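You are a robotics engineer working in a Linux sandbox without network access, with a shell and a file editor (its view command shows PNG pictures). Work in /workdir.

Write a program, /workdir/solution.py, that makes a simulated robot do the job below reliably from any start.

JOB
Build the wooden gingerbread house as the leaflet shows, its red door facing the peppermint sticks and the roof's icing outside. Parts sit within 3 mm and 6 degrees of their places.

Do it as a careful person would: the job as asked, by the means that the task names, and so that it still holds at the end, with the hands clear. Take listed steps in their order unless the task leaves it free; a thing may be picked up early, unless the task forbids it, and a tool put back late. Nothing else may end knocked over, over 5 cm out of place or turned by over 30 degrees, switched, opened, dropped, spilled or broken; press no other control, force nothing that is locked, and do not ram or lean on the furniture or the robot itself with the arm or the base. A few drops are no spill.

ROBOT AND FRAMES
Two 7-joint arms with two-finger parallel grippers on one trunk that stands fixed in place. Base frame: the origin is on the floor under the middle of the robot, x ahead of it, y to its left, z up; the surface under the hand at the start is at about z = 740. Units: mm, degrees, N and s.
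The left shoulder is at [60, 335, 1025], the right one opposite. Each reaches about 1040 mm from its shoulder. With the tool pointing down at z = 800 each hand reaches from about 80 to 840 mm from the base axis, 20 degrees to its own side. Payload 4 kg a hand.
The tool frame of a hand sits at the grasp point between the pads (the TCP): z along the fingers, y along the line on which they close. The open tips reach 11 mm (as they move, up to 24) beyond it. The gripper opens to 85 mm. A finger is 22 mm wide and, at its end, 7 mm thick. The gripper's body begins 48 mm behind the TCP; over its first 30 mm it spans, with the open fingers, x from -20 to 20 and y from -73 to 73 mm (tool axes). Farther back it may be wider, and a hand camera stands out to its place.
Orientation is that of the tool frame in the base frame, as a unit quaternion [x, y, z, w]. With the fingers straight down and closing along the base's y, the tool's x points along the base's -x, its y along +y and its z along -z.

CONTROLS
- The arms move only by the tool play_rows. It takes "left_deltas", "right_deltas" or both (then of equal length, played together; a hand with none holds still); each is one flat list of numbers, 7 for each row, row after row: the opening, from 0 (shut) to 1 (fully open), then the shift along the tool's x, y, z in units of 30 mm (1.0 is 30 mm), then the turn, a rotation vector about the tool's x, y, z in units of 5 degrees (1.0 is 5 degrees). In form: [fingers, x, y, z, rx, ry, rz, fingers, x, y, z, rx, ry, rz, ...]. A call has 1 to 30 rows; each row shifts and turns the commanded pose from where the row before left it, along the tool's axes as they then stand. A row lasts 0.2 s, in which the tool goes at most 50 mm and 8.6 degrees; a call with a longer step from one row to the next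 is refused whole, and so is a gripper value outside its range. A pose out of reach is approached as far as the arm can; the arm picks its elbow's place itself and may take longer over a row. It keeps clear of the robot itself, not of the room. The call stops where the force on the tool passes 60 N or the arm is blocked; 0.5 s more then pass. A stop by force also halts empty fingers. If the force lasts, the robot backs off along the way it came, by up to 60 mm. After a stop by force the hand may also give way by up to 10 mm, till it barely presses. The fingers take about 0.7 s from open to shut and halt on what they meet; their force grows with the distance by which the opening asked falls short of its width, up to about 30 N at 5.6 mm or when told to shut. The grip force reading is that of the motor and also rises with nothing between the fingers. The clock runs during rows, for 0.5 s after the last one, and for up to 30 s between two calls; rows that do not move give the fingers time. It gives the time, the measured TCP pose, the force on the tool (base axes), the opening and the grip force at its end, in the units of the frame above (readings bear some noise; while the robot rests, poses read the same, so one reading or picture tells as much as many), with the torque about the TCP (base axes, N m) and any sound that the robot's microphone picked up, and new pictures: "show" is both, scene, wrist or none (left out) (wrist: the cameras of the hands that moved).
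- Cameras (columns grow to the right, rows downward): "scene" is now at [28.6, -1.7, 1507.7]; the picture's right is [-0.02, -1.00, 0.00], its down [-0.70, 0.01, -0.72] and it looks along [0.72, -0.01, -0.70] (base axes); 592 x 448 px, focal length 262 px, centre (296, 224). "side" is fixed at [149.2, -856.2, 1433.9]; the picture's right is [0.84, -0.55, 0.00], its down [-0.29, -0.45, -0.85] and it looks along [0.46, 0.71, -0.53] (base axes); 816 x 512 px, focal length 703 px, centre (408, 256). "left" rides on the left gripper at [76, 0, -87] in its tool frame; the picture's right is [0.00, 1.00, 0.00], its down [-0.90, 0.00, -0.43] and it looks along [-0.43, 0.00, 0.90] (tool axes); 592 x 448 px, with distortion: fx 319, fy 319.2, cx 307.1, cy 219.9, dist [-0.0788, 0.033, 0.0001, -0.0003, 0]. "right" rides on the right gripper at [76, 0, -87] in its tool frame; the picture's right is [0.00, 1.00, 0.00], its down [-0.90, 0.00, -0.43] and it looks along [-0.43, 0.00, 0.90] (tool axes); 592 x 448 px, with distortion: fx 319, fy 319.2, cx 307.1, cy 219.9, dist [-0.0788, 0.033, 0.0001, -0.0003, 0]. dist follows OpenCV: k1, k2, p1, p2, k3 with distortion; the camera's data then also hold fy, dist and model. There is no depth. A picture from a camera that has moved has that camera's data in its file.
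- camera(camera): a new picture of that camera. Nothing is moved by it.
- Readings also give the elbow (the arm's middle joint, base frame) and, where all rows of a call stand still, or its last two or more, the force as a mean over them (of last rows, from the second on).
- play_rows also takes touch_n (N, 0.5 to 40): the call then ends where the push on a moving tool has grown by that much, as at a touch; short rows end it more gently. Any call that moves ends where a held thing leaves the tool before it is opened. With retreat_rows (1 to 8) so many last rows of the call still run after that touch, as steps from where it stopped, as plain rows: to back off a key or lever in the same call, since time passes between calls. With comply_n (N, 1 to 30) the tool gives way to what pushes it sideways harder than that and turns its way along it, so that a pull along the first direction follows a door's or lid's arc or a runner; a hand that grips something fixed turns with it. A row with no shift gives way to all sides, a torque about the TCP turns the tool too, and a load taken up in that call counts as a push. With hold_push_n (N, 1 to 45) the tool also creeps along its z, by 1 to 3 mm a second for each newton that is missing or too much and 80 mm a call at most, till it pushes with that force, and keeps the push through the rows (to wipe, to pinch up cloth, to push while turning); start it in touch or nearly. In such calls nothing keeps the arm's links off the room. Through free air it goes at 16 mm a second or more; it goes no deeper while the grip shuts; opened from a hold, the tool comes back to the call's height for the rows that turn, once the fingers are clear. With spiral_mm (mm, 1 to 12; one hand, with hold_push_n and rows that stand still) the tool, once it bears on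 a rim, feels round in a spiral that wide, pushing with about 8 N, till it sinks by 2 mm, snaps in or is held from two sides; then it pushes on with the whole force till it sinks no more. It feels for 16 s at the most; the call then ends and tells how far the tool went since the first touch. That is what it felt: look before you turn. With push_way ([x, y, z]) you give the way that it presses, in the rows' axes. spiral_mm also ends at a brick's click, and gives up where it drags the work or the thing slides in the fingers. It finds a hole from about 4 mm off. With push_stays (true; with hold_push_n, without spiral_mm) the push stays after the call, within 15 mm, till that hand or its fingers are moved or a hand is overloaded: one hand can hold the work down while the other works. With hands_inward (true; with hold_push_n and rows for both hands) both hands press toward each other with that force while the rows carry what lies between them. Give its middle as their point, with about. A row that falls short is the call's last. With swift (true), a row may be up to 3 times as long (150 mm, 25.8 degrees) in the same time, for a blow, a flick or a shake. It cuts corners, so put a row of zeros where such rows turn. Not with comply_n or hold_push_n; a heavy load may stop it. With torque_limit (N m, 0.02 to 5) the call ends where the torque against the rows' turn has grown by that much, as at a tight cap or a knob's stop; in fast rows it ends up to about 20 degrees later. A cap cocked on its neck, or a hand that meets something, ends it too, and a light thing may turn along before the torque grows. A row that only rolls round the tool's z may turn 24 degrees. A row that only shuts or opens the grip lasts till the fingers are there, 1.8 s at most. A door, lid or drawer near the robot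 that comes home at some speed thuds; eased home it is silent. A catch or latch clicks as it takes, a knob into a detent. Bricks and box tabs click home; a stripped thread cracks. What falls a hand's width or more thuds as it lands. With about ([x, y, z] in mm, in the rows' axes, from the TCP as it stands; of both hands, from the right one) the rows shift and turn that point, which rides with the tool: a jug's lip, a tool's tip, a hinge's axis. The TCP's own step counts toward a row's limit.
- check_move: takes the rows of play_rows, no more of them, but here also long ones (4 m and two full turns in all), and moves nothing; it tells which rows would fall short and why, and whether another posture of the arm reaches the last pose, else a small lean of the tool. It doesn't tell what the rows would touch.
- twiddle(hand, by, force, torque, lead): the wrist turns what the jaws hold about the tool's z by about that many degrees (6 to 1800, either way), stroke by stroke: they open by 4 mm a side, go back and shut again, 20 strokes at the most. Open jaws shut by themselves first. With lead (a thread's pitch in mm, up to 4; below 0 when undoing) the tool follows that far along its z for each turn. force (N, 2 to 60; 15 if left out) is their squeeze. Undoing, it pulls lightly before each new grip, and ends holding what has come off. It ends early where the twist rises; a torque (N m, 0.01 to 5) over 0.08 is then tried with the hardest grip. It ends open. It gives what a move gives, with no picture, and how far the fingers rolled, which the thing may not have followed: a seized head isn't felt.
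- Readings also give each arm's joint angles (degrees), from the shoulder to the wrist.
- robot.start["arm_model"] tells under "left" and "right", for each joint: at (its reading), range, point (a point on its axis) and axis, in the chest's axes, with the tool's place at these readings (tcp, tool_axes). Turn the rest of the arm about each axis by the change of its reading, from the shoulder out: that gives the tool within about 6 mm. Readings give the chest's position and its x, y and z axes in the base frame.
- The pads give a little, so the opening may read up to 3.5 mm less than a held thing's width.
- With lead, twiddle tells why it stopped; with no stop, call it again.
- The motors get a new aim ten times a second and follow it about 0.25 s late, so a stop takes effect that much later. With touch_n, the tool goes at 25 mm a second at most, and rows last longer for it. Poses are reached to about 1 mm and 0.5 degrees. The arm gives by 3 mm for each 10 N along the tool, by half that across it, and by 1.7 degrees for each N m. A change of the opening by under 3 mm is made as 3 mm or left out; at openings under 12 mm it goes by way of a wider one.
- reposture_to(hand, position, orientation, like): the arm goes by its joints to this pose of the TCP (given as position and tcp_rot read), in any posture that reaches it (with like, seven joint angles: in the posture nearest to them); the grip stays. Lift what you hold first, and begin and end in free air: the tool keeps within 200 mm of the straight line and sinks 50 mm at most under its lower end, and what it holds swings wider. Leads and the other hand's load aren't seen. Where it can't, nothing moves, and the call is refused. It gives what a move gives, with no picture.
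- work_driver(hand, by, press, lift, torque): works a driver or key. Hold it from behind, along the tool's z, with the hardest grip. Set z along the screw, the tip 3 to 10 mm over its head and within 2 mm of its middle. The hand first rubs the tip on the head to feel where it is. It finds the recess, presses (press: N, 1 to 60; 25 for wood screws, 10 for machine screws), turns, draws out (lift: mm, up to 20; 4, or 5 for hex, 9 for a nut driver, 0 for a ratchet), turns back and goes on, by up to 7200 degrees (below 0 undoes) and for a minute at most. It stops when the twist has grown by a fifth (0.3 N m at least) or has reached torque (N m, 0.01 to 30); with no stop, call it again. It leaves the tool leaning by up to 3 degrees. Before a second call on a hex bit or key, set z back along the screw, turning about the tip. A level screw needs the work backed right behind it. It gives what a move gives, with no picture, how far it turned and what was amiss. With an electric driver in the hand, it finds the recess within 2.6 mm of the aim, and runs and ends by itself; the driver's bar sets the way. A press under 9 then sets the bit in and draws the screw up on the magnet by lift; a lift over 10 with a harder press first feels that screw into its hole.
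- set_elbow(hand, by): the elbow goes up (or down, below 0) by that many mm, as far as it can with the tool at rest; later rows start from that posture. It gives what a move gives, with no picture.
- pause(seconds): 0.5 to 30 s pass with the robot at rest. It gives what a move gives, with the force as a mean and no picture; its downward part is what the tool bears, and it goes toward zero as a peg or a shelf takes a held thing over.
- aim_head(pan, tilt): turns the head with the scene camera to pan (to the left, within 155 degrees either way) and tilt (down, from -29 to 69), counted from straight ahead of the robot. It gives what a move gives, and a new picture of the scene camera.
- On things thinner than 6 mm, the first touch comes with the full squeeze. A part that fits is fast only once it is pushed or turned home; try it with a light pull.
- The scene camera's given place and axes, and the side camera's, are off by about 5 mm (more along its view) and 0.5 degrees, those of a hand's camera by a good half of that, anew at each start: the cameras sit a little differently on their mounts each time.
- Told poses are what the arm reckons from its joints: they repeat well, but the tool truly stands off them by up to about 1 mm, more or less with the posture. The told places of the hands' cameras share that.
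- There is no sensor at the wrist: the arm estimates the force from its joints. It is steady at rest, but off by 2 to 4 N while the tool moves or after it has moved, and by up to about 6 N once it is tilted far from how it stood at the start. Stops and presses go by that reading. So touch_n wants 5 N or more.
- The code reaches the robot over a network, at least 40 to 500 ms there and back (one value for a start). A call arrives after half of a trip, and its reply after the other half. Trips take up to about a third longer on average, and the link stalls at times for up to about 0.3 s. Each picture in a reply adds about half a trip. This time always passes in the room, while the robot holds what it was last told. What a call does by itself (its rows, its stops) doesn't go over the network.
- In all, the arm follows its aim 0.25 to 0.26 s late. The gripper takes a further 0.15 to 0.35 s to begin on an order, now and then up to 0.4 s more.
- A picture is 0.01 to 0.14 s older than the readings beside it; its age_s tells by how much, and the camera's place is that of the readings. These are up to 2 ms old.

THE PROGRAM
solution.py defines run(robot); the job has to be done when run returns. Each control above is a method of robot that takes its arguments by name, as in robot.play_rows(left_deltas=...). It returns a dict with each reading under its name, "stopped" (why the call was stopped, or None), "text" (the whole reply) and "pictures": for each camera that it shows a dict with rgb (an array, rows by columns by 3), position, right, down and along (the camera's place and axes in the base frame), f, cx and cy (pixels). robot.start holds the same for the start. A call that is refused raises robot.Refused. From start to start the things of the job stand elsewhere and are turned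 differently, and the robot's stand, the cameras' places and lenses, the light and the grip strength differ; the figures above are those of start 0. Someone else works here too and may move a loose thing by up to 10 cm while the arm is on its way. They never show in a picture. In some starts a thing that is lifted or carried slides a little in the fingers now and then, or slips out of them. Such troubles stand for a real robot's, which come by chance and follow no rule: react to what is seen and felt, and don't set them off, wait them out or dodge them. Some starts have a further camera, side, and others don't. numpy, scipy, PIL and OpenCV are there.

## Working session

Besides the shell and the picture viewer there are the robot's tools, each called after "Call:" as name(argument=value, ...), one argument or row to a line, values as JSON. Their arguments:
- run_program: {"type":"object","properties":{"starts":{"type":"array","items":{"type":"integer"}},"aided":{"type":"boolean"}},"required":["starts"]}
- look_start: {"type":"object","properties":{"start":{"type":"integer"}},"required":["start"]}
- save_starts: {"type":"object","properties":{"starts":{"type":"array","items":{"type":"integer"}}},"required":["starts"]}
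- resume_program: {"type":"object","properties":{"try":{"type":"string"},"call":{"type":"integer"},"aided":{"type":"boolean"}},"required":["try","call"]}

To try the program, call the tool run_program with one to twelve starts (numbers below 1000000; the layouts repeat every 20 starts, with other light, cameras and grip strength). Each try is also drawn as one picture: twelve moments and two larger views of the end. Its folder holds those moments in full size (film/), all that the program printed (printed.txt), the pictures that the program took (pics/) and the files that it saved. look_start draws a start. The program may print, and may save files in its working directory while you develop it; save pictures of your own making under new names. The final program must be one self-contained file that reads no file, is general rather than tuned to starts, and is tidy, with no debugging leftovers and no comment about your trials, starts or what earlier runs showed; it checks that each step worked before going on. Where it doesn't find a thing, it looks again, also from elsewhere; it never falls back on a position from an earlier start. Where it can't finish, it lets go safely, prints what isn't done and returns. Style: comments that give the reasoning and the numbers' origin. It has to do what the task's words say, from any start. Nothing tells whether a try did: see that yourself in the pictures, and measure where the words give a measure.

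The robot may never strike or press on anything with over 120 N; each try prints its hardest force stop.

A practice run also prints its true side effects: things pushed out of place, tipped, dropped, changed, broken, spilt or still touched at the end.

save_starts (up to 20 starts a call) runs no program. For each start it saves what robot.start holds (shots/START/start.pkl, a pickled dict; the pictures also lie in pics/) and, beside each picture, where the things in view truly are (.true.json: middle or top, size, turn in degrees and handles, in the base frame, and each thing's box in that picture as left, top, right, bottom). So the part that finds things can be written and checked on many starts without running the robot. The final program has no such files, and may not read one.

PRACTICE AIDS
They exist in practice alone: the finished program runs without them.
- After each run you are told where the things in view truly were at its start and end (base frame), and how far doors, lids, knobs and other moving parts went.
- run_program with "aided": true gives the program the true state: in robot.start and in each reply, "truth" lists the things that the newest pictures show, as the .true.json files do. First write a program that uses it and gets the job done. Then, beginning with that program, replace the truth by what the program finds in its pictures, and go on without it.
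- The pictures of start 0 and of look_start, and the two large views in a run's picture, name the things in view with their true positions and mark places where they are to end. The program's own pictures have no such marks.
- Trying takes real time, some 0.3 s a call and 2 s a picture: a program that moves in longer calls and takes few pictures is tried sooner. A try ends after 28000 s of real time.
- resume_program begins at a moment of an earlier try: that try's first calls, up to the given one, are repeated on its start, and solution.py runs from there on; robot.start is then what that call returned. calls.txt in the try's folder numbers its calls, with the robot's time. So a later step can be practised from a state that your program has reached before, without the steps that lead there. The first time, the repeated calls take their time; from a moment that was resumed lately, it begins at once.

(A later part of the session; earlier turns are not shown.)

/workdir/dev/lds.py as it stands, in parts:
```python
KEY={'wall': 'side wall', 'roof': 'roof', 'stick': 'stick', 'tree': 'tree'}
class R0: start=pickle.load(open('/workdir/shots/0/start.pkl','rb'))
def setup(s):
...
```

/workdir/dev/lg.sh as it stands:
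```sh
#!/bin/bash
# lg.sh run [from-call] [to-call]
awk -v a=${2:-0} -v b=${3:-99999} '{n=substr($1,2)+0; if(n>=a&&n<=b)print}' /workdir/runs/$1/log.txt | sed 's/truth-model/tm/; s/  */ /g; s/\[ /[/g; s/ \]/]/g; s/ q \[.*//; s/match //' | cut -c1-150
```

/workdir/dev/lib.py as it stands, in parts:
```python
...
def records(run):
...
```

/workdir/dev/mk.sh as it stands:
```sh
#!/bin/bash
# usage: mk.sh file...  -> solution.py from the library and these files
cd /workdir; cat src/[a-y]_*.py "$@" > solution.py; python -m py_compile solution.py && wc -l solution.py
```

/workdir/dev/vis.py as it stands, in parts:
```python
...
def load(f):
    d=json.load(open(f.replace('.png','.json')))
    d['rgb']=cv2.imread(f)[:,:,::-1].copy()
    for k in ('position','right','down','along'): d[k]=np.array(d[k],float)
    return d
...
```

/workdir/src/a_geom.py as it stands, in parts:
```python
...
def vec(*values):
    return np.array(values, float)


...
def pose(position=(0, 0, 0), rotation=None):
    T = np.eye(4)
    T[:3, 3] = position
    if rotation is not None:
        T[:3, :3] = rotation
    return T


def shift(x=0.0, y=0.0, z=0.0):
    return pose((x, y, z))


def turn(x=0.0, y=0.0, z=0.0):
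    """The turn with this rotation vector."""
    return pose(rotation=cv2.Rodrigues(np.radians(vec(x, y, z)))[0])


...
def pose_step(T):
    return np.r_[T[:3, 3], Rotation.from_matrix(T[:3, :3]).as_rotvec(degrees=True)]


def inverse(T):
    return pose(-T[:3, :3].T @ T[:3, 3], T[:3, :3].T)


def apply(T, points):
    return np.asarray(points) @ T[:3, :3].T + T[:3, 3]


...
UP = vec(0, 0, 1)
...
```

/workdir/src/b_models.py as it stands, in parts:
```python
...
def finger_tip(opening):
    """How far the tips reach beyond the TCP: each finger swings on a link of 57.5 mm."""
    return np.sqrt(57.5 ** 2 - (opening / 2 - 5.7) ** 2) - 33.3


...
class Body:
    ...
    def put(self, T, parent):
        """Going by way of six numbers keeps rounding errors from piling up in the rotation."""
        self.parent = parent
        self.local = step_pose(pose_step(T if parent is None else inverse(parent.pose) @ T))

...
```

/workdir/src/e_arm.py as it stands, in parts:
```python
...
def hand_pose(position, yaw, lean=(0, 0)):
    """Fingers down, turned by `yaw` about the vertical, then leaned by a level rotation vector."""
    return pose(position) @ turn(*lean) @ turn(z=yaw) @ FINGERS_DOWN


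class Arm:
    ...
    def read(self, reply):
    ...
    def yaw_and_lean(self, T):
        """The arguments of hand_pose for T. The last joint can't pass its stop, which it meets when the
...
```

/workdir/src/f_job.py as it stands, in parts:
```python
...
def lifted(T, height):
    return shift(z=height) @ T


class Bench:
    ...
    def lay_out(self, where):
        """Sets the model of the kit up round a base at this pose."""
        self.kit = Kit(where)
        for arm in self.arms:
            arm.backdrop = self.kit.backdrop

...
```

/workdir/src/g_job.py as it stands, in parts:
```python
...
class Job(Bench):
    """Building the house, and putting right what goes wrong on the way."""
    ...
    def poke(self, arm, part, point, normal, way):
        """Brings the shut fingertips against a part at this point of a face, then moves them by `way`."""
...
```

View /tmp/a.png

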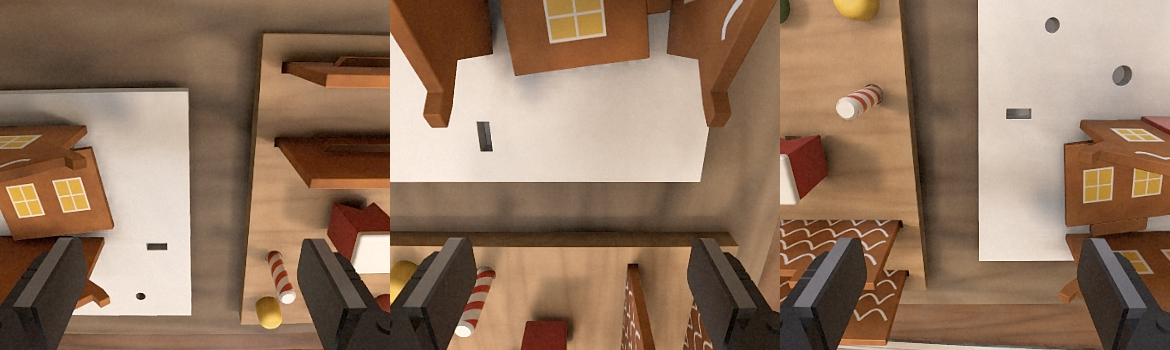

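```bash
cd /workdir && cat dev/r2.py | head -30; sed -n 270,282p runs/027_start128/calls.txt; dev/lg.sh 027_start128 274 280 | grep move | cut -c1-120; grep " move right" runs/027_start128/log.txt | awk '$1=="[276"' | sed 's/  */ /g';  python - <<'E'
exec(open('/workdir/dev/lib.py').read())
R=records('027_start128')
for c in (275,276,277,278,279,280): print(c,R[c][0],R[c][2].get('right_position'),R[c][2].get('right_tcp_rot'),R[c][2].get('right_force'))
E
```

```text
def run(robot):
    job = Job(Rec(robot))
    job.prepare()
    P = job.kit.parts
    mode = int(RNG.integers(0, 5))
    idx = {0: [0, 2, 4, 6, 7, 11], 1: [1, 3, 5, 6, 9, 12], 2: [2, 4, 8, 10, 13], 3: [3, 5, 7, 9, 11], 4: [6, 8, 10, 12, 13]}[mode]
    DROP.update(P[i].name for i in idx)
    print('mode', mode)
    samples = []
    for i, part in enumerate(P):
        if i not in idx and (i > 6 or (i > 3 and any(p.state == 'lost' and p.kind in ('gable', 'roof') for p in P))): continue
        arm = job.arms['left' if part.block is job.kit.blocks['left'] else 'right']
        try:
            job.install(part)
        except Trouble as e:
            log('TROUBLE', part.name, e)
            if part.state != 'lost': print('TROUBLE', part.name, e); break
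            p = part.middle; views = []
            arm.opening = 85
            arm.move(lifted(arm.at, max(10, 960 - arm.at[2, 3])))
            for yaw in (0, 90, 180):
                try:
                    job.travel(arm, hand_pose((p[0], p[1], 975), arm.side * yaw)); arm.look()
                    views.append((CTX['n'], arm.name, arm.mount, arm.white, arm.world, {a.name: (a.at, a.width) for a in job.arms.values()}, CTX['truth']))
                except Trouble as e: log(e)
            log('LOOK', truth_of(part))
            samples.append((part.name, views, [(b.name, b.pose, getattr(b, 'state', None)) for b in (job.kit.board, *job.kit.holders, *P)]))
            pickle.dump(samples, open('samples.pkl', 'wb'))
    for arm in job.arms.values():
270 451.3 s check_move
271 455.7 s play_rows
272 456.9 s pause
273 457.1 s camera
274 467.3 s check_move
275 469.3 s play_rows
276 471.3 s play_rows
277 473.7 s play_rows
278 480.5 s play_rows
279 481.9 s play_rows
280 484.2 s play_rows
281 484.5 s check_move
282 487.0 s play_rows
[275 469] move right at [480.37 -58.84 864.01] err [0.66 0.83 0.06] 0.34 w 0.0
[276 471] move right at [478.87 -60.34 813.81] err [-0.84 -0.67 -0.14] 0.41 w 0.0
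[277 474] move right 5 TOUCH at [480.47 -60.34 803.61] err [0.71 -0.77 3.66] 0.38 w 0.0
[279 482] move right 25 at [480.77 -149.84 800.91] err [0.17 0.48 -0.19] 0.11 w 0.0
[280 484] move right at [480.47 -151.14 862.81] err [-0.06 -0.92 -0.1] 0.46 w 0.0
[280 484] TROUBLE in drag the right wall had to be moved clear
[280 484] TROUBLE in fetch the right wall had to be moved clear
[276 471] move right at [478.87 -60.34 813.81] err [-0.84 -0.67 -0.14] 0.41 w 0.0 q [ 13 46 -33 93 31 51 122]
275 play_rows [480.2, -58.7, 864.4] [-0.002, 1.0, -0.002, 0.001] [0.9, 0.9, 0.3]
276 play_rows [478.7, -60.2, 814.2] [0.003, 1.0, -0.002, 0.0] [1.3, 1.3, 0.1]
277 play_rows [480.3, -60.2, 804.0] [-0.001, 1.0, 0.003, 0.001] [1.3, 0.7, 1.6]
278 play_rows [480.1, -144.0, 801.4] [-0.001, 1.0, 0.003, 0.002] [1.4, 1.0, -0.9]
279 play_rows [480.6, -149.7, 801.3] [-0.001, 1.0, 0.003, 0.002] [1.4, 1.4, 0.4]
280 play_rows [480.3, -151.0, 863.2] [-0.001, 1.0, 0.003, -0.002] [1.3, -0.6, 0.4]
```

```bash
cd /workdir && cat > dev/t48.py <<'E'
exec(open('/workdir/dev/lib.py').read())
class R0: start=pickle.load(open('/workdir/shots/0/start.pkl','rb'))
job=Job(R0()); job.lay_out(shift(449,0,774)); kit=job.kit
for a in job.arms: a.hand.local=kit.board.pose@hand_pose((20,a.side*310,260),a.side*90)
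for p in kit.parts[:2]: p.parent,p.local,p.state=kit.base,p.place,'placed'
p=kit.parts[2]; p.state='loose'; T=turn(z=7)@turn(y=-90); p.put(pose(vec(480,-19,777)-apply(T,p.shape.middle))@T,None)
arm=job.right
class Got(Exception): pass
def tt(arm,goal,**k): raise Got(arm.yaw_and_lean(goal))
job.try_travel=tt
for y in (-55,-45,-35,-25,-15,-5):
    try: print(y,job.poke(arm,p,vec(480,y,780),UP,vec(0,-90,0)))
    except Got as g: print(y,g)
E
python dev/t48.py
cat > dev/x1.py <<'E'

def run(robot):
    st = dict(r=robot.start)
    def at(): r = st['r']; return pose(r['right_position'], Rotation.from_quat(r['right_tcp_rot']).as_matrix())
    def go(T, step=20, **k):
        A = at(); d = pose_step(inverse(A) @ T); n = int(max(1, np.ceil(np.linalg.norm(d[:3]) / step), np.ceil(np.linalg.norm(d[3:]) / 7)))
        P = [A] + [pose(s * (T[:3, 3] - A[:3, 3])) @ A @ turn(*s * d[3:]) for s in np.arange(1, n + 1) / n]
        rows = [float(v) for a, b in zip(P, P[1:]) for s in [pose_step(inverse(a) @ b)] for v in (0, *s[:3] / 30, *s[3:] / 5)]
        st['r'] = robot.play_rows(right_deltas=rows, **k); return st['r']
    def wall():
        t = robot.camera(camera='right')['truth']; return [(w['centre'], w['yaw'], w['tilt']) for w in t if 'wall' in w['name'] and abs(w['centre'][1]) < 150]
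    go(lifted(at(), 130)); go(hand_pose((480, -150, 940), -90, (LEAN, 0)))
    for d in (2.5, 5, 8):
        w = wall(); y = w[0][0][1] - 18 if w else -37
        T = hand_pose((0, 0, 0), -90, (LEAN, 0)); tips = apply(T, [(x, yy, finger_tip(0)) for x in (-11, 11) for yy in (-6.5, 6.5)])
        T = pose(vec(480, y, 780) - tips[tips[:, 2] < tips[:, 2].min() + 1].mean(0)) @ T
        go(lifted(T, 10) @ shift(z=-50)); go(lifted(T, 10)); r = go(lifted(T, -4), 2, touch_n=5)
        z = at()[2, 3] - T[2, 3]; r1 = go(lifted(at(), -d), 3); A = at(); A[2, 3] = T[2, 3] + z - d
        r = go(shift(0, -15, 0) @ A, 3); go(lifted(T, 12)); go(lifted(T, 12) @ shift(z=-50))
        print('d', d, 'touch z %.1f' % z, 'force', r1['right_force'], r['right_force'], 'before', w, 'after', wall())
LEAN = 45
E
dev/mk.sh dev/x1.py
```

```text
-55 (np.float64(-0.0), array([ 0., -0.]))
-45 (np.float64(-0.0), array([ 0., -0.]))
-35 (np.float64(-0.0), array([25., -0.]))
-25 (np.float64(-0.0), array([25., -0.]))
-15 (np.float64(-0.0), array([25., -0.]))
-5 (np.float64(-0.0), array([25., -0.]))
2070 solution.py
```

```bash
cd /workdir && ls && ls src dev keep && md5sum solution.py keep/solution_022.py && wc -l src/*.py && cat dev/mk.sh
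```

```text
__pycache__
dev
keep
pics
runs
shots
solution.py
src
start0
v
dev:
P.json
base.py
both.sh
cal.py
dbg.py
drop.py
e1.py
e2.py
e3.py
e4.py
e5.py
e6.py
e7.py
ed.py
found.pkl
last.py
lds.py
lg.sh
lib.py
logm.py
mk.sh
mkhold.py
mkload.py
mkload2.py
mksmp.py
mont.py
mounts.pkl
old_e_arm.py
pv.py
r1.py
r2.py
rec.py
replay.py
shapes.py
smp.py
smp2.py
t1.py
t10.py
t11.py
t12.py
t13.py
t14.py
t15.py
t16.py
t17.py
t18.py
t19.py
t2.py
t20.py
t21.py
t22.py
t23.py
t24.py
t25.py
t26.py
t27.py
t28.py
t29.py
t3.py
t30.py
t31.py
t32.py
t33.py
t34.py
t35.py
t36.py
t37.py
t38.py
t39.py
t4.py
t40.py
t41.py
t42.py
t43.py
t44.py
t45.py
t46.py
t47.py
t48.py
t5.py
t6.py
t7.py
t8.py
t9.py
tr.py
vis.py
x1.py

keep:
solution_022.py
src_022

src:
a_geom.py
b_models.py
c_vision.py
d_kit.py
e_arm.py
f_job.py
g_job.py
4f8ee71c69602861f454f6d4542df153  solution.py
31be862ff3eb4ff813449b55d061383d  keep/solution_022.py
    79 src/a_geom.py
   346 src/b_models.py
   383 src/c_vision.py
   190 src/d_kit.py
   199 src/e_arm.py
   332 src/f_job.py
   520 src/g_job.py
  2049 total
#!/bin/bash
# usage: mk.sh file...  -> solution.py from the library and these files
cd /workdir; cat src/[a-y]_*.py "$@" > solution.py; python -m py_compile solution.py && wc -l solution.py
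```

```bash
cd /workdir && cat src/f_*.py
```

```text
# ---------------------------------------------------------------- the bench

GOOD_MATCH = 0.6    # share of edges found: 0.7 to 0.95 where a body is, under 0.4 where it isn't
ROOM = 22.0         # kept free around what is carried; it may have slid 18 mm down the fingers


def lifted(T, height):
    return shift(z=height) @ T


class Bench:
    """The two arms and the kit: getting about without touching anything, and keeping track of things."""

    def __init__(self, robot):
        self.robot = robot
        self.left, self.right = self.arms = [Arm(robot, name) for name in ('left', 'right')]
        self.kit = Kit(shift(500, 0, BASE_Z))
        self.random = np.random.default_rng(0)

    def other(self, arm):
        return self.right if arm is self.left else self.left

    def arm_for(self, point):
        """The arm on this point's side, once the other is out of its way."""
        arm = self.left if point[1] > self.kit.board.pose[1, 3] else self.right
        self.park(self.other(arm))
        return arm

    # ------------------------------------------------------------ getting about

    def gap(self, arm, tool, limit, opening, apart_from=()):
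        """How near the hand would come to anything but its load, with the tool at this pose."""
        others = [b for b in (*self.kit.bodies, self.other(arm).hand) if b not in (arm.load, *apart_from)]
        limit = clearance(gripper(round(opening)), tool, others, limit)
        # The house stands only by its own weight, and the lightest brush would put it out of true.
        house = [b for b in others if b.parent is self.kit.base]
        return clearance(knuckles(round(opening)), tool, house, limit + 6) - 6

    def open_above(self, arm, tool, room, opening):
        """Whether the hand has this much room at this pose, and on its way down to it."""
        return all(self.gap(arm, lifted(tool, height), room, opening) >= room for height in (0, 25, 50, 90, 140))

    def relief(self):
        """A map of the heights that a hand has to stay above, in cells of 4 mm; gives its look-up and its top."""
        corner = self.kit.base.pose[:2, 3] - 800

        def cells(points):
            return tuple(np.clip((points[:, :2] - corner) / 4, 0, 399).astype(int).T)

        heights = np.full((400, 400), self.kit.base.pose[2, 3], np.float32)
        for part in self.kit.parts:
            if part.state not in ('held', 'lost'):
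                points = apply(part.pose, np.vstack([part.shape.frame, part.shape.skin[0]]))
                np.maximum.at(heights, cells(points), points[:, 2])
        heights = cv2.dilate(heights, cv2.getStructuringElement(cv2.MORPH_ELLIPSE, (9, 9)))
        return lambda points: heights[cells(points)] + ROOM, heights.max() + ROOM

    def step_clear(self, arm):
        """Steps aside if the hand or its load would come near something on its way up, such as a gable's hook."""
        others = [body for body in self.kit.bodies if body is not arm.load]

        def room(aside):
            ways = [aside / 2 + 5 * UP, *(aside + height * UP for height in range(10, 150, 10))]
            gap = min(self.gap(arm, pose(way) @ arm.at, 10, arm.width) for way in ways)
            if arm.load:
                gap = min(clearance(arm.load.shape, pose(way) @ arm.load.pose, others, gap) for way in ways)
            return gap

        if room(np.zeros(3)) < 5:
            asides = [vec(x, y, 0) for length in (15, 35, 60) for x, y in circle(0, 0, length, 8)]
            aside = max([np.zeros(3), *asides], key=lambda aside: room(aside) - np.linalg.norm(aside) / 20)
            arm.move(pose(aside + 10 * UP) @ arm.at, step=7)

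    def routes(self, arm, goal):
        """Ways to the goal, the best first: straight up, across, and straight down.

        An empty hand crosses above everything. A part is carried as low as there is room, in a bow
        round what stands in the way, so that it has not far to fall if it slips.
        """
        relief, top = self.relief()
        outline = gripper(round(max(arm.opening, arm.width))).frame
        if arm.load:
            outline = np.vstack([outline, apply(arm.load.local, arm.load.shape.frame)])
        line = arm.between(arm.at, goal, 25, 7.5) if arm.load else arm.between(arm.at, goal)
        across = np.cross(UP, goal[:3, 3] - arm.at[:3, 3])
        rated = []
        for bow in (0, 0.15, -0.15, 0.3, -0.3) if arm.load else (0,):
            poses = [pose(across * bow * np.sin(np.pi * s)) @ T for s, T in zip(np.linspace(0, 1, len(line)), line)]
            needs = vec(*(T[2, 3] + ((relief(p) if arm.load else top) - p[:, 2]).max()
                          for T in poses for p in [apply(T, outline)]))
            needs = np.max([needs, np.r_[arm.at[2, 3], needs[:-1]], np.r_[needs[1:], goal[2, 3]]], axis=0)
            heights = np.minimum(np.maximum.accumulate(needs), np.maximum.accumulate(needs[::-1])[::-1])
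            # It stays over the board, well away from the table's edge and the leaflet.
            astray = max(abs(apply(inverse(self.kit.board.pose), T[:3, 3])[0]) for T in poses) - 125
            rated.append((-heights.mean() - 30 * abs(bow) - 3 * max(astray, 0),
                          [lifted(T, height - T[2, 3]) for T, height in zip(poses, heights)] + [goal]))
        return ranked(rated)

    def try_travel(self, arm, goal, stay_high=False, then=()):
        """Goes to the goal, or to above it, if the arm can get there and on through the poses `then`."""
        self.step_clear(arm)
        other = self.other(arm)
        obstacles = [body for body in (other.hand, other.load, self.kit.backdrop) if body]
        hand = gripper(round(max(arm.opening, arm.width)))
        least = min(12, clearance(hand, arm.at, obstacles, 13) - 1)
        for waypoints in self.routes(arm, goal):
            if (all(clearance(hand, T, obstacles, 12) >= least for T in arm.steps(waypoints, 50, 20))
                    and arm.can_follow(waypoints, then)):
                # A part that slips from a slow hand doesn't roll far.
                arm.move(*waypoints[:-1] if stay_high else waypoints, step=22 if arm.load else 40)
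                return True
        return False

    def travel(self, arm, goal, stay_high=False):
        """Like try_travel, but if need be it starts afresh from the easy posture."""
        if not self.try_travel(arm, goal, stay_high):
            arm.is_wound_up = True
            self.park(arm)
            if not self.try_travel(arm, goal, stay_high):
                raise Trouble('the %s hand cannot get there' % arm.name)

    def park(self, arm):
        """Beside the base, higher than any part, where neither the other arm nor the head's view is hindered.

        Over many moves the joints drift from their easy posture; here they are brought back to it.
        """
        rest = self.kit.board.pose @ hand_pose((20, arm.side * 310, 260), arm.side * 90)
        with contextlib.suppress(Shortfall):
            if apart(arm.at, rest)[0] > 10:
                self.try_travel(arm, rest)
        if apart(arm.at, rest)[0] > 10:
            arm.is_wound_up = True
            with contextlib.suppress(Shortfall):
                arm.move(lifted(arm.at, max(0, rest[2, 3] + 40 - arm.at[2, 3])))
            if arm.at[2, 3] < self.relief()[1] + 20:
                arm.read(self.robot.set_elbow(hand=arm.name, by=60))
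                raise Trouble('the %s hand cannot rise clear of the parts' % arm.name)
        if arm.is_wound_up:
            with contextlib.suppress(self.robot.Refused):       # with a load it may find no way
                arm.reposture(rest)
        if apart(arm.at, rest)[0] > 10:
            raise Trouble('the %s hand cannot get out of the way' % arm.name)

    # ------------------------------------------------------------ looking

    def look(self, arm):
        view = arm.look()
        view.hands = [Body('hand', each.hand.shape, each.at) for each in self.arms]
        return view

    def look_from(self, arm, yaw, target, distances, part=None):
        """A view of the target from one side, as close and as low as there is room; None if there is none."""
        arm.opening = 85
        obstacles = [b for b in (*self.kit.bodies, self.other(arm).hand) if b is not part]
        for distance, lean in itertools.product(distances, (20, 0)):
            tool = hand_pose((0, 0, 0), yaw) @ turn(y=-lean)
            tool = pose(target - apply(tool @ Arm.CAMERA, (0, 0, distance))) @ tool
            sight = np.linspace(apply(tool, Arm.CAMERA[:3, 3]), target, 100)[:-8]
            if part and any(b.shape.gap(apply(inverse(b.pose), sight), 1) < 0 for b in obstacles):
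                continue
            if self.open_above(arm, tool, 25, 85) and self.try_travel(arm, tool):
                return self.look(arm)
        return None

    def look_round(self, arm, target, distances, part=None, count=3):
        """Views of the target from `count` sides, if there are so many; with a part, from sides that don't hide it."""
        yaws = [arm.side * yaw for yaw in (0, 90, 180, 270)]
        if arm.outward_yaw(arm.at) > 135:
            yaws[:3] = yaws[2::-1]
        views = (self.look_from(arm, yaw, target, distances, part) for yaw in yaws)
        views = list(itertools.islice(filter(None, views), count))
        if not views:
            arm.is_wound_up = True
            raise Trouble('the %s hand finds nowhere to look from' % arm.name)
        return views

    # ------------------------------------------------------------ finding the kit

    def lay_out(self, where):
        """Sets the model of the kit up round a base at this pose."""
        self.kit = Kit(where)
        for arm in self.arms:
            arm.backdrop = self.kit.backdrop

    def find_base(self, pictures):
        """Finds the base, to some 20 mm, in the first of these pictures that shows it."""
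        for picture in pictures.values():
            view, base = View(picture), Body('snow base', self.kit.base.shape, shift(500, 0, BASE_Z))
            view.hands = [arm.hand for arm in self.arms]
            sweep(view, base, [], 300, range(-40, 41, 20), 20)
            if sweep(view, base, [], 24, range(-15, 16, 3), 4) > 0.8:
                return self.lay_out(base.pose)
        raise Trouble('the snow base is not to be seen')

    def calibrate(self, arm, agreed=None):
        """Shows the empty base to the hand's camera from four sides, one of them aslant."""
        base, sightings = self.kit.base, []
        arm.opening = 50
        for yaw, lean, height in ((90, -30, 80), (180, 0, 100), (90, 0, 100), (0, 0, 100)):
            self.travel(arm, base.pose @ hand_pose((0, 0, height), arm.side * yaw, (arm.side * lean, 0)) @ shift(20))
            view = self.look(arm)
            level = base.pose
            fit = self.follow(base, view, tilt=0.5)
            sightings.append((view, base.pose, fit.information))
            # A ring on the base's white top gives the camera's colour cast.
            white_ring = apply(base.pose, np.insert(circle(0, 0, 65), 2, 0, 1))
            snow = np.median(view.sample(view.project(white_ring), view.raw), 0)
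            base.put(pose(base.pose[:3, 3], level[:3, :3]), None)
        if calibrate(arm, base, sightings) > 6:
            raise Trouble('the snow base was moved while the %s camera was looking at it' % arm.name)
        arm.white = 200 * snow / snow.mean()
        # The two arms' told poses differ by a few mm; the second is made to agree with the first.
        if agreed is not None and apart(agreed, base.pose)[0] < 6:
            arm.world = agreed @ inverse(base.pose)
            base.put(agreed, None)

    def follow(self, holder, view, tilt=0.01):
        """Corrects the pose of the base or a block, which stay level, from a hand's view; gives the fit.

        A pose that is off along one axis still explains the edges that run that way. So unless
        a fit is plainly right, the holder is also sought nearby and far off, and the best fit counts.
        """
        before, parts, rated = holder.pose, self.kit.on(holder), []
        # The white base is plain to see by itself, whatever has befallen the house; a block is told by its parts too.
        riders = [] if holder is self.kit.base else parts

        def fitted(riders):
            fit = Fit(holder, [view], self.kit.bodies, (4, 4, 3, tilt, tilt, 2), riders=riders, reaches=(12, 6, 3))
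            return fit if fit.count > 60 else None

        for sweeps in ([], [(24, range(-6, 7, 3), 4)], [(120, range(-30, 31, 10), 12), (16, range(-8, 9, 2), 4)]):
            holder.put(before, None)
            for span, turns, step in sweeps:
                sweep(view, holder, parts, span, turns, step)
            if fit := fitted(riders):
                if fit.match > 0.78:
                    return fit
                rated.append((fit.match, (fit, holder.pose)))
        for fit, T in ranked(rated)[:1]:
            holder.put(T, None)
            # A move takes more proof than a stay. Where a part has left its hole, the bare block still fits.
            if fit.match > (0.5 if apart(before, T)[0] < 3 else 0.68) or (fit := fitted([])) and fit.match > 0.7:
                return fit
        holder.put(before, None)
        raise Trouble('the %s is not where it was' % holder.name)

    def go_over(self, arm, holder, goal):
        """Travels to above goal() and looks, till the holder has stayed where it was expected."""
        for _ in range(4):
            self.travel(arm, goal(), stay_high=True)
            before, view = holder.pose, self.look(arm)
            try:
                self.follow(holder, view)
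                if apart(before, holder.pose)[0] < 10:
                    return view
            except Trouble:     # from higher up, all the ground over which it can have moved is in view
                arm.move(lifted(arm.at, max(0, holder.pose[2, 3] + 320 - arm.at[2, 3])))
                self.follow(holder, self.look(arm))
        raise Trouble('the %s keeps moving' % holder.name)

    # ------------------------------------------------------------ finding parts

    def pinpoint(self, part, views):
        """Corrects the pose of a part that is roughly known; gives whether the views show it."""
        before = part.pose
        fit = best_fit(part, views, self.kit.bodies, [before])
        if fit.match < 0.7 or part.state == 'loose':
            cells = apply(before, part.shape.middle) + np.mgrid[-40:41:4, -40:41:4, -40:41:4].reshape(3, -1).T
            fit = locate(part, views, self.kit.bodies, cells, [part.pose])
        # The fingers tell that a held part is there, and hide much of it.
        if fit.match > (0.4 if part.state == 'held' and part.off(before)[0] < 5 else 0.5) and fit.count > 30:
            return True
        part.put(before, part.parent)
        return False

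    def close_views(self, arm, part):
        return self.look_round(arm, part.middle, (180, 230, 290, 350), part)

    def look_closely(self, part, views):
        """Pinpoints a part that is loose, or may be."""
        part.put(part.pose, None)
        part.state = 'loose'
        part.is_pinpointed = self.pinpoint(part, views)
        if not part.is_pinpointed:
            part.state = 'lost'
        return part.is_pinpointed

    def find(self, part):
        """Searches for a part: round where it was last, then over the whole board and the table about it."""
        board = self.kit.board.pose
        last = np.r_[part.middle[:2], board[2, 3]]
        spots = [apply(board, (x, y, 0)) for x in (-40, 140) for y in (-480, -240, 0, 240, 480)]
        for spot in [last, *sorted(spots, key=lambda spot: np.linalg.norm(spot - last))]:
            arm = self.arm_for(spot)
            try:
                views = self.look_round(arm, spot, (340, 400))
            except Trouble:
                continue
            # The fall may have shifted the holder on which it landed.
            with contextlib.suppress(Trouble):
                self.follow(min(self.kit.holders, key=lambda holder: np.linalg.norm(holder.middle - spot)), views[0])
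            cells = spot + np.mgrid[-200:201:5, -200:201:5, -12:150:5].reshape(3, -1).T
            for _ in range(3):
                fit = locate(part, views, self.kit.bodies, cells)
                seen = part.middle
                resting = -13 < clearance(part.shape, part.pose, self.kit.bodies, 12) < 12
                is_likely = fit.match > 0.4 and fit.count > 30 and resting
                if is_likely and self.look_closely(part, self.close_views(self.arm_for(seen), part)):
                    return
                cells = cells[np.linalg.norm(cells - seen, axis=1) > part.shape.radius]
        raise Failure('the %s is nowhere on the table' % part.name)

    def seems_home(self, part, views):
        """Whether these views show a waiting or placed part in its hole, or too little of it to tell otherwise."""
        home = part.pose
        fit = Fit(part, views, self.kit.bodies, (1.5, 1.5, 1.5, 2, 2, 2), home @ pose(part.shape.middle))
        mm, degrees = part.off(home)
        part.put(home, part.parent)
        return fit.match > 0.55 and mm < 2.2 and degrees < 4 or fit.count < 12 * len(views)

    def verify(self, arm, part, views):
        """Whether a part is in its hole, by a close look if these views leave a doubt; if not, it is loose or lost."""
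        if self.seems_home(part, views) or self.seems_home(part, views := self.close_views(arm, part)):
            return True
        holder, local, state, home = part.parent, part.local, part.state, part.pose
        seen = self.look_closely(part, views)
        mm, degrees = part.off(home)
        if seen and (mm < 2.6 and degrees < 5.2 or state == 'waiting' and mm < 7 and degrees < 8):
            part.parent, part.local, part.state = holder, local, state
        return part.state == state
```

```bash
cd /workdir && sed -n 1,270p src/g_job.py
```

```text
# ---------------------------------------------------------------- the job

class Job(Bench):
    """Building the house, and putting right what goes wrong on the way."""

    # ------------------------------------------------------------ picking

    def take(self, arm, part, grasp):
        """Comes along the tool's axis to the grasp and shuts the fingers on the part; backs off if that fails."""
        goal = part.pose @ grasp.pose
        arm.move(goal @ shift(z=-45))
        touched = arm.move(goal @ shift(z=-10), step=5, touch=10) or arm.move(goal, step=4, touch=10)
        short = pose_step(inverse(arm.at) @ goal)
        if not touched or short[2] < 1.5:
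            arm.grip(0)
            # The opening tells whether they hold it as planned; it reads up to 3.5 mm too little.
            if -3.5 < arm.width - grasp.width < 3:
                # The pads centre the part and square it up; along them it stays as it was.
                local = step_pose(short * (1, 0, 1, 0, 1, 0)) @ inverse(grasp.pose)
                part.parent, part.local, part.state = arm.hand, local, 'held'
                arm.load, arm.grasp = part, grasp
                return
            arm.grip(grasp.opening)
        arm.move(goal @ shift(z=-50), step=10)
        raise Trouble('the fingers did not get hold of the %s' % part.name)

    def pick(self, part):
        """Draws a part out of its block."""
        arm = self.arm_for(part.middle)
        if arm.is_wound_up:
            self.park(arm)
        grasp = placing_grasps(part, arm.side)[0]
        arm.opening = grasp.opening
        view = self.go_over(arm, part.block, lambda: part.pose @ grasp.pose @ shift(z=-50))
        if not self.seems_home(part, [view]):
            if not self.verify(arm, part, [view]):
                return
            arm.opening = grasp.opening
            self.go_over(arm, part.block, lambda: part.pose @ grasp.pose @ shift(z=-50))
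        self.take(arm, part, grasp)
        arm.move(lifted(arm.at, TAB + 8), step=7)

    def fitting_grasps(self, arm, part):
        """The grasps that a loose part's neighbours leave room for, each with a merit, the best first."""
        def room(tool, width):
            return self.gap(arm, part.pose @ tool, 2, width, [part])

        def lean(tool):
            return np.degrees(np.arccos(np.clip(-part.pose[2, :3] @ tool[:3, 2], -1, 1)))

        def deepened(tool, width):
            for deeper in (tool @ shift(z=depth) for depth in (12, 8, 5, 3.5, 2.5, 1.5)):
                if room(deeper, width) > 0.3 and (area := hold(part, deeper, width)) > 20:
                    return deeper, area
            return tool, 0

        # A placing grasp spares the hand-over. Any other is the better the more of the pads bears on the
        # part, the nearer it is to the part's middle, and the more the fingers have left to open.
        rated = [(2.5 - abs(arm.outward_yaw(part.pose @ grasp.pose) - 90) / 900, grasp)
                 for grasp in placing_grasps(part, arm.side)
                 if lean(grasp.pose) < 55 and room(grasp.pose, grasp.width) > 1]
        for tool, width in shallow_grasps(part):
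            if lean(tool) < 62 and room(tool, width) > 0.3:
                tool, area = deepened(tool, width)
                lever = np.linalg.norm(apply(tool, (0, 0, finger_tip(width))) - part.shape.middle)
                merit = min(area, 120) / 120 - lever / 200 + min(85 - width, 10) / 10
                rated += [(merit, Grasp(tool @ turn(z=roll), min(85, width + 18), width)) for roll in (0, 180) if area]
        return sorted(((merit - lean(grasp.pose) / 70, grasp) for merit, grasp in rated), key=lambda pair: -pair[0])

    def loose_grasps(self, arm, part):
        """The grasps with which a loose part can be got at, lifted and then placed, the most promising first."""
        others, rated = [body for body in self.kit.bodies if body is not part], []
        for merit, grasp in self.fitting_grasps(arm, part):
            tool = part.pose @ grasp.pose
            # The fingers come as wide as there is room for; their tips may all but graze the ground.
            for opening in (grasp.opening, min(grasp.opening, grasp.width + 11), min(grasp.opening, grasp.width + 6)):
                spare = min(self.gap(arm, tool @ shift(z=-back), 5, opening, [part]) for back in (3, 12, 25, 50))
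                if spare > 1.5 and clearance(gripper(round(opening)), tool, [part], 1) > 0.5:
                    break
            else:
                continue
            grasp = grasp._replace(opening=opening)
            snag = min(clearance(part.shape, pose(share * way_out(part, grasp)) @ part.pose, others, 0)
                       for share in (0.4, 0.7, 1))
            if snag > -5 and self.open_above(arm, tool @ shift(z=-50), 6, opening):
                # The more room there is, also for the other hand to take it over, the better.
                # After a trouble chance has a say, so that the same grasp isn't tried over and over.
                merit += spare / 8 + min(opening - grasp.width, 14) / 20 + snag / 5
                merit += room_to_take_over(part, grasp, -arm.side) / 10 - abs(arm.outward_yaw(tool) - 90) / 600
                rated.append((merit + self.random.normal(0, 0.1 * part.troubles), grasp))
                if len(rated) > 60:
                    break
        return (grasp for grasp in ranked(rated)
                if grasp.for_placing or takeovers(part, grasp, -arm.side) or stopgaps(part, grasp, arm.side))

    def fetch(self, part):
        """Picks up a loose part, by whatever grasp fits it as it lies."""
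        arm = self.arm_for(part.middle)
        part.is_pinpointed = False
        for grasp in itertools.islice(self.loose_grasps(arm, part), 12):
            arm.opening = grasp.opening
            if self.try_travel(arm, part.pose @ grasp.pose @ shift(z=-50), then=[part.pose @ grasp.pose]):
                break
        else:
            return self.drag(arm, part)
        # From here the camera's errors weigh least; but a single view says little about depth.
        before, view = part.pose, self.look(arm)
        fit = Fit(part, [view], self.kit.bodies, (1.2, 1.2, 0.4, 0.3, 0.3, 0.6), pose(part.middle))
        if fit.count < 25 or fit.match < GOOD_MATCH:
            part.put(before, None)
            if fit.count >= 25 and fit.match < 0.3:
                raise Trouble('the %s no longer lies where it did' % part.name)
        self.take(arm, part, grasp)
        arm.move(pose(way_out(part, grasp)) @ arm.at, step=7)

    def poke(self, arm, part, point, normal, way):
        """Brings the shut fingertips against a part at this point of a face, then moves them by `way`."""
        arm.opening = 0
        corners = [(x, y, finger_tip(0)) for x in (-11, 11) for y in (-6.5, 6.5)]
        leans = [(0, 0), *circle(0, 0, 25, 8), *circle(0, 0, 45, 12), *circle(0, 0, 60, 12)]
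        for lean, yaw in itertools.product(leans, (90, 0, 180)):
            tool = hand_pose((0, 0, 0), arm.side * yaw, lean)
            tips = apply(tool, corners)
            tool = pose(point - tips[tips @ normal < (tips @ normal).min() + 1].mean(0)) @ tool
            start = pose(10 * normal) @ tool
            stroke_poses = (start @ shift(z=-25), start, tool, pose(way / 2) @ tool, pose(way) @ tool)
            if (clearance(gripper(0), start, [part], 8) > 7.5 and self.open_above(arm, start @ shift(z=-50), 6, 0)
                    and all(self.gap(arm, T, 3, 0, [part]) > 2.5 for T in stroke_poses)
                    and self.try_travel(arm, start @ shift(z=-50), then=[start])):
                arm.move(start, step=10)
                if normal[2] > 0.5:
                    # From the touch, 2.5 mm deeper make some 8 N, with which friction takes the part along.
                    arm.move(pose(-4 * normal) @ tool, step=2, touch=5)
                    arm.move(pose(-2.5 * normal) @ arm.at, pose(way - 2.5 * normal) @ arm.at, step=3, touch=25)
                else:
                    arm.move(tool, pose(way) @ tool, step=3, touch=10)
                arm.move(pose(12 * normal) @ arm.at, pose(12 * normal) @ arm.at @ shift(z=-50), step=10)
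                return True
        return False

    def drag_ways(self, arm, part):
        """Free level ways for a loose part: first those at whose end a grasp fits, then those toward more room."""
        lying, others = part.pose, [body for body in self.kit.bodies if body is not part]
        standing = [body for body in others if isinstance(body, Part)]
        points = apply(lying, part.shape.skin[0][:400]) + 2 * UP

        def overlap(way):
            return sum((body.shape.heights(apply(inverse(body.pose), points + way)) < -1).mean() for body in others)

        def merit(way):
            off_board = max(0, abs(apply(inverse(self.kit.board.pose), part.middle + way)[0]) - 110)
            room = clearance(part.shape, pose(way) @ lying, standing, 40) - off_board
            return room / 12 - np.linalg.norm(way) / 150 + self.random.normal(0, 0.2 + 0.1 * part.troubles)

        ways = [self.kit.base.pose[:3, :2] @ way for length in (30, 60, 90, 120) for way in circle(0, 0, length, 12)]
        ways = ranked([(merit(way), way) for way in ways
                       if max(map(overlap, np.linspace(0, way, 12))) < overlap(0) + 0.02])
        for way in ways[:16]:
            part.put(pose(way) @ lying, None)
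            fits = any(self.loose_grasps(arm, part))
            part.put(lying, None)
            if fits:
                yield way
        yield from ways[:8]

    def drag(self, arm, part):
        """No grasp fits the part where it lies, so it is pushed by an edge, or else drawn by its top."""
        points, normals = apply(part.pose, part.shape.skin[0]), part.shape.skin[1] @ part.pose[:3, :3].T
        for way in self.drag_ways(arm, part):
            # The nearer the finger is to the line through the part's middle, the less the part turns.
            order = np.argsort(np.linalg.norm(np.cross(points - part.middle, unit(way)), axis=1))
            pushing, drawing = order[normals[order] @ unit(way) < -0.7], order[normals[order, 2] > 0.6]
            if any(self.poke(arm, part, points[k], normals[k], way) for k in (*pushing[:12:2], *drawing[:120:15])):
                part.put(pose(0.9 * way) @ part.pose, None)
                raise Trouble('the %s had to be moved clear' % part.name)
        raise Trouble('no finger gets at the %s' % part.name)

    # ------------------------------------------------------------ from hand to hand

    def meetings(self, giver, grasp):
        """Poses of the held part at which the other hand can take it: the hands lean alike, each to its own side."""
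        part = giver.load
        first, second = inverse(part.local), grasp.pose
        inward = unit(first[:3, 2] - second[:3, 2])
        down = first[:3, 2] + second[:3, 2] - 0.05 * first[:3, 0]
        down = unit(down - inward * (down @ inward))
        level = pose(rotation=[giver.side * np.cross(inward, down), -giver.side * inward, -down])
        level = level @ pose(-part.shape.middle)
        others, hand = [body for body in self.kit.bodies if body is not part], gripper(round(grasp.opening))
        shapes = ((part.shape, np.eye(4)), (giver.hand.shape, first), (hand, second), (hand, second @ shift(z=-90)))

        def free(T):
            return all(clearance(shape, lifted(T, height) @ local, others, 25) >= 25
                       for height in (0, 45, 90) for shape, local in shapes)

        # The part is held as low as may be, and over the board, in case it falls.
        swings = [(0, 0, 0), (0, -20, 0), (0, 0, 25), (0, 0, -25), (20, 0, 0), (-20, 0, 0)]
        for swing in np.roll(swings, part.earlier_troubles - part.troubles, 0):     # after a trouble, another one first
            spots = (self.kit.board.pose @ shift(x, y, z) @ turn(*swing) @ level
                     for z in range(70, 330, 20) for y in (0, giver.side * 130, -giver.side * 130) for x in (-60, 30))
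            yield from itertools.islice(filter(free, spots), 1)

    def hand_over(self, giver):
        """Passes the part to the other hand, which takes it for placing, or else so that it can pass it back."""
        part, taker = giver.load, self.other(giver)
        held = giver.grasp._replace(pose=inverse(part.local))
        for grasp in takeovers(part, held, taker.side)[:3] or stopgaps(part, held, giver.side):
            taker.opening = grasp.opening
            if any(taker.can_follow(taker.between(taker.at, T @ grasp.pose @ shift(z=-90)), [T @ grasp.pose])
                   and self.try_travel(giver, T @ inverse(part.local))
                   and self.try_travel(taker, part.pose @ grasp.pose @ shift(z=-90))
                   for T in self.meetings(giver, grasp)):
                break
        else:
            raise Trouble('the hands cannot meet to pass the %s' % part.name)

        def check_room():
            if room_between(held._replace(pose=inverse(part.local)), grasp) < 2:
                raise Trouble('the %s has moved in the fingers' % part.name)

        try:
            views = [self.look(giver), self.look(taker)]
            if not self.pinpoint(part, views):
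                raise Trouble('the %s is not seen in the fingers' % part.name)
            # It may have been found in another of its like turns.
            grasp = min((grasp._replace(pose=turn(z=yaw) @ grasp.pose) for yaw in part.turns),
                        key=lambda like: apart(part.pose @ like.pose, taker.at)[1])
            check_room()
            taker.move(part.pose @ grasp.pose @ shift(z=-45))
            views.append(self.look(taker))
            Fit(part, views, self.kit.bodies, (1, 1, 1, 1, 1, 1), part.pose @ pose(part.shape.middle))
            # The giver's views tell how the part is turned; where it is for the taker, the taker's own tell better.
            Fit(part, views[1:], self.kit.bodies, (1, 1, 0.5, 0.1, 0.1, 0.1), part.pose @ grasp.pose @ shift(z=15))
            check_room()
            self.take(taker, part, grasp)
        except Trouble:
            taker.move(taker.at @ shift(z=-60))
            raise
        giver.load = None
        giver.grip(held.opening)
        giver.move(giver.at @ shift(z=-25), step=6)
        giver.move(giver.at @ shift(z=-50))
        self.measure_hold(taker, [self.look(giver), self.look(taker)])
        self.park(giver)

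    def measure_hold(self, arm, views):
        """How the part sits in the fingers. It lies flat between the pads, so the views only have to tell the rest."""
        part, before = arm.load, arm.load.pose
        round_part = 1.5 if part.is_round else 0.2
        fit = Fit(part, views, self.kit.bodies, (0.6, 0.1, 1, round_part / 3, 1.5, round_part), arm.at @ shift(z=15))
        if fit.match < 0.5:
            part.put(before, arm.hand)

    # ------------------------------------------------------------ placing

    def look_at_load(self, arm):
        """Looks at the base and at how the part sits in the fingers; gives how far it has slid down.

        From the hand's camera a slide looks much like a shift sideways, and a turn of a degree
        is within the view's error; so the part counts as unmoved unless a move fits clearly better.
        """
        part, view = arm.load, self.look(arm)
        held, rated = part.pose, []
        across = arm.at[:3, 1]
        down = unit(np.cross(np.cross(across, -UP), across))        # the steepest way along the pads
        frame = pose(apply(arm.at, (0, 0, 12)), np.c_[np.cross(across, down), across, down])
        for slide, swing in ((0, 0.25), (0, 1.5), (4, 1), (8, 1), (12, 1), (16, 1)):
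            part.put(pose(slide * down) @ held, arm.hand)
```

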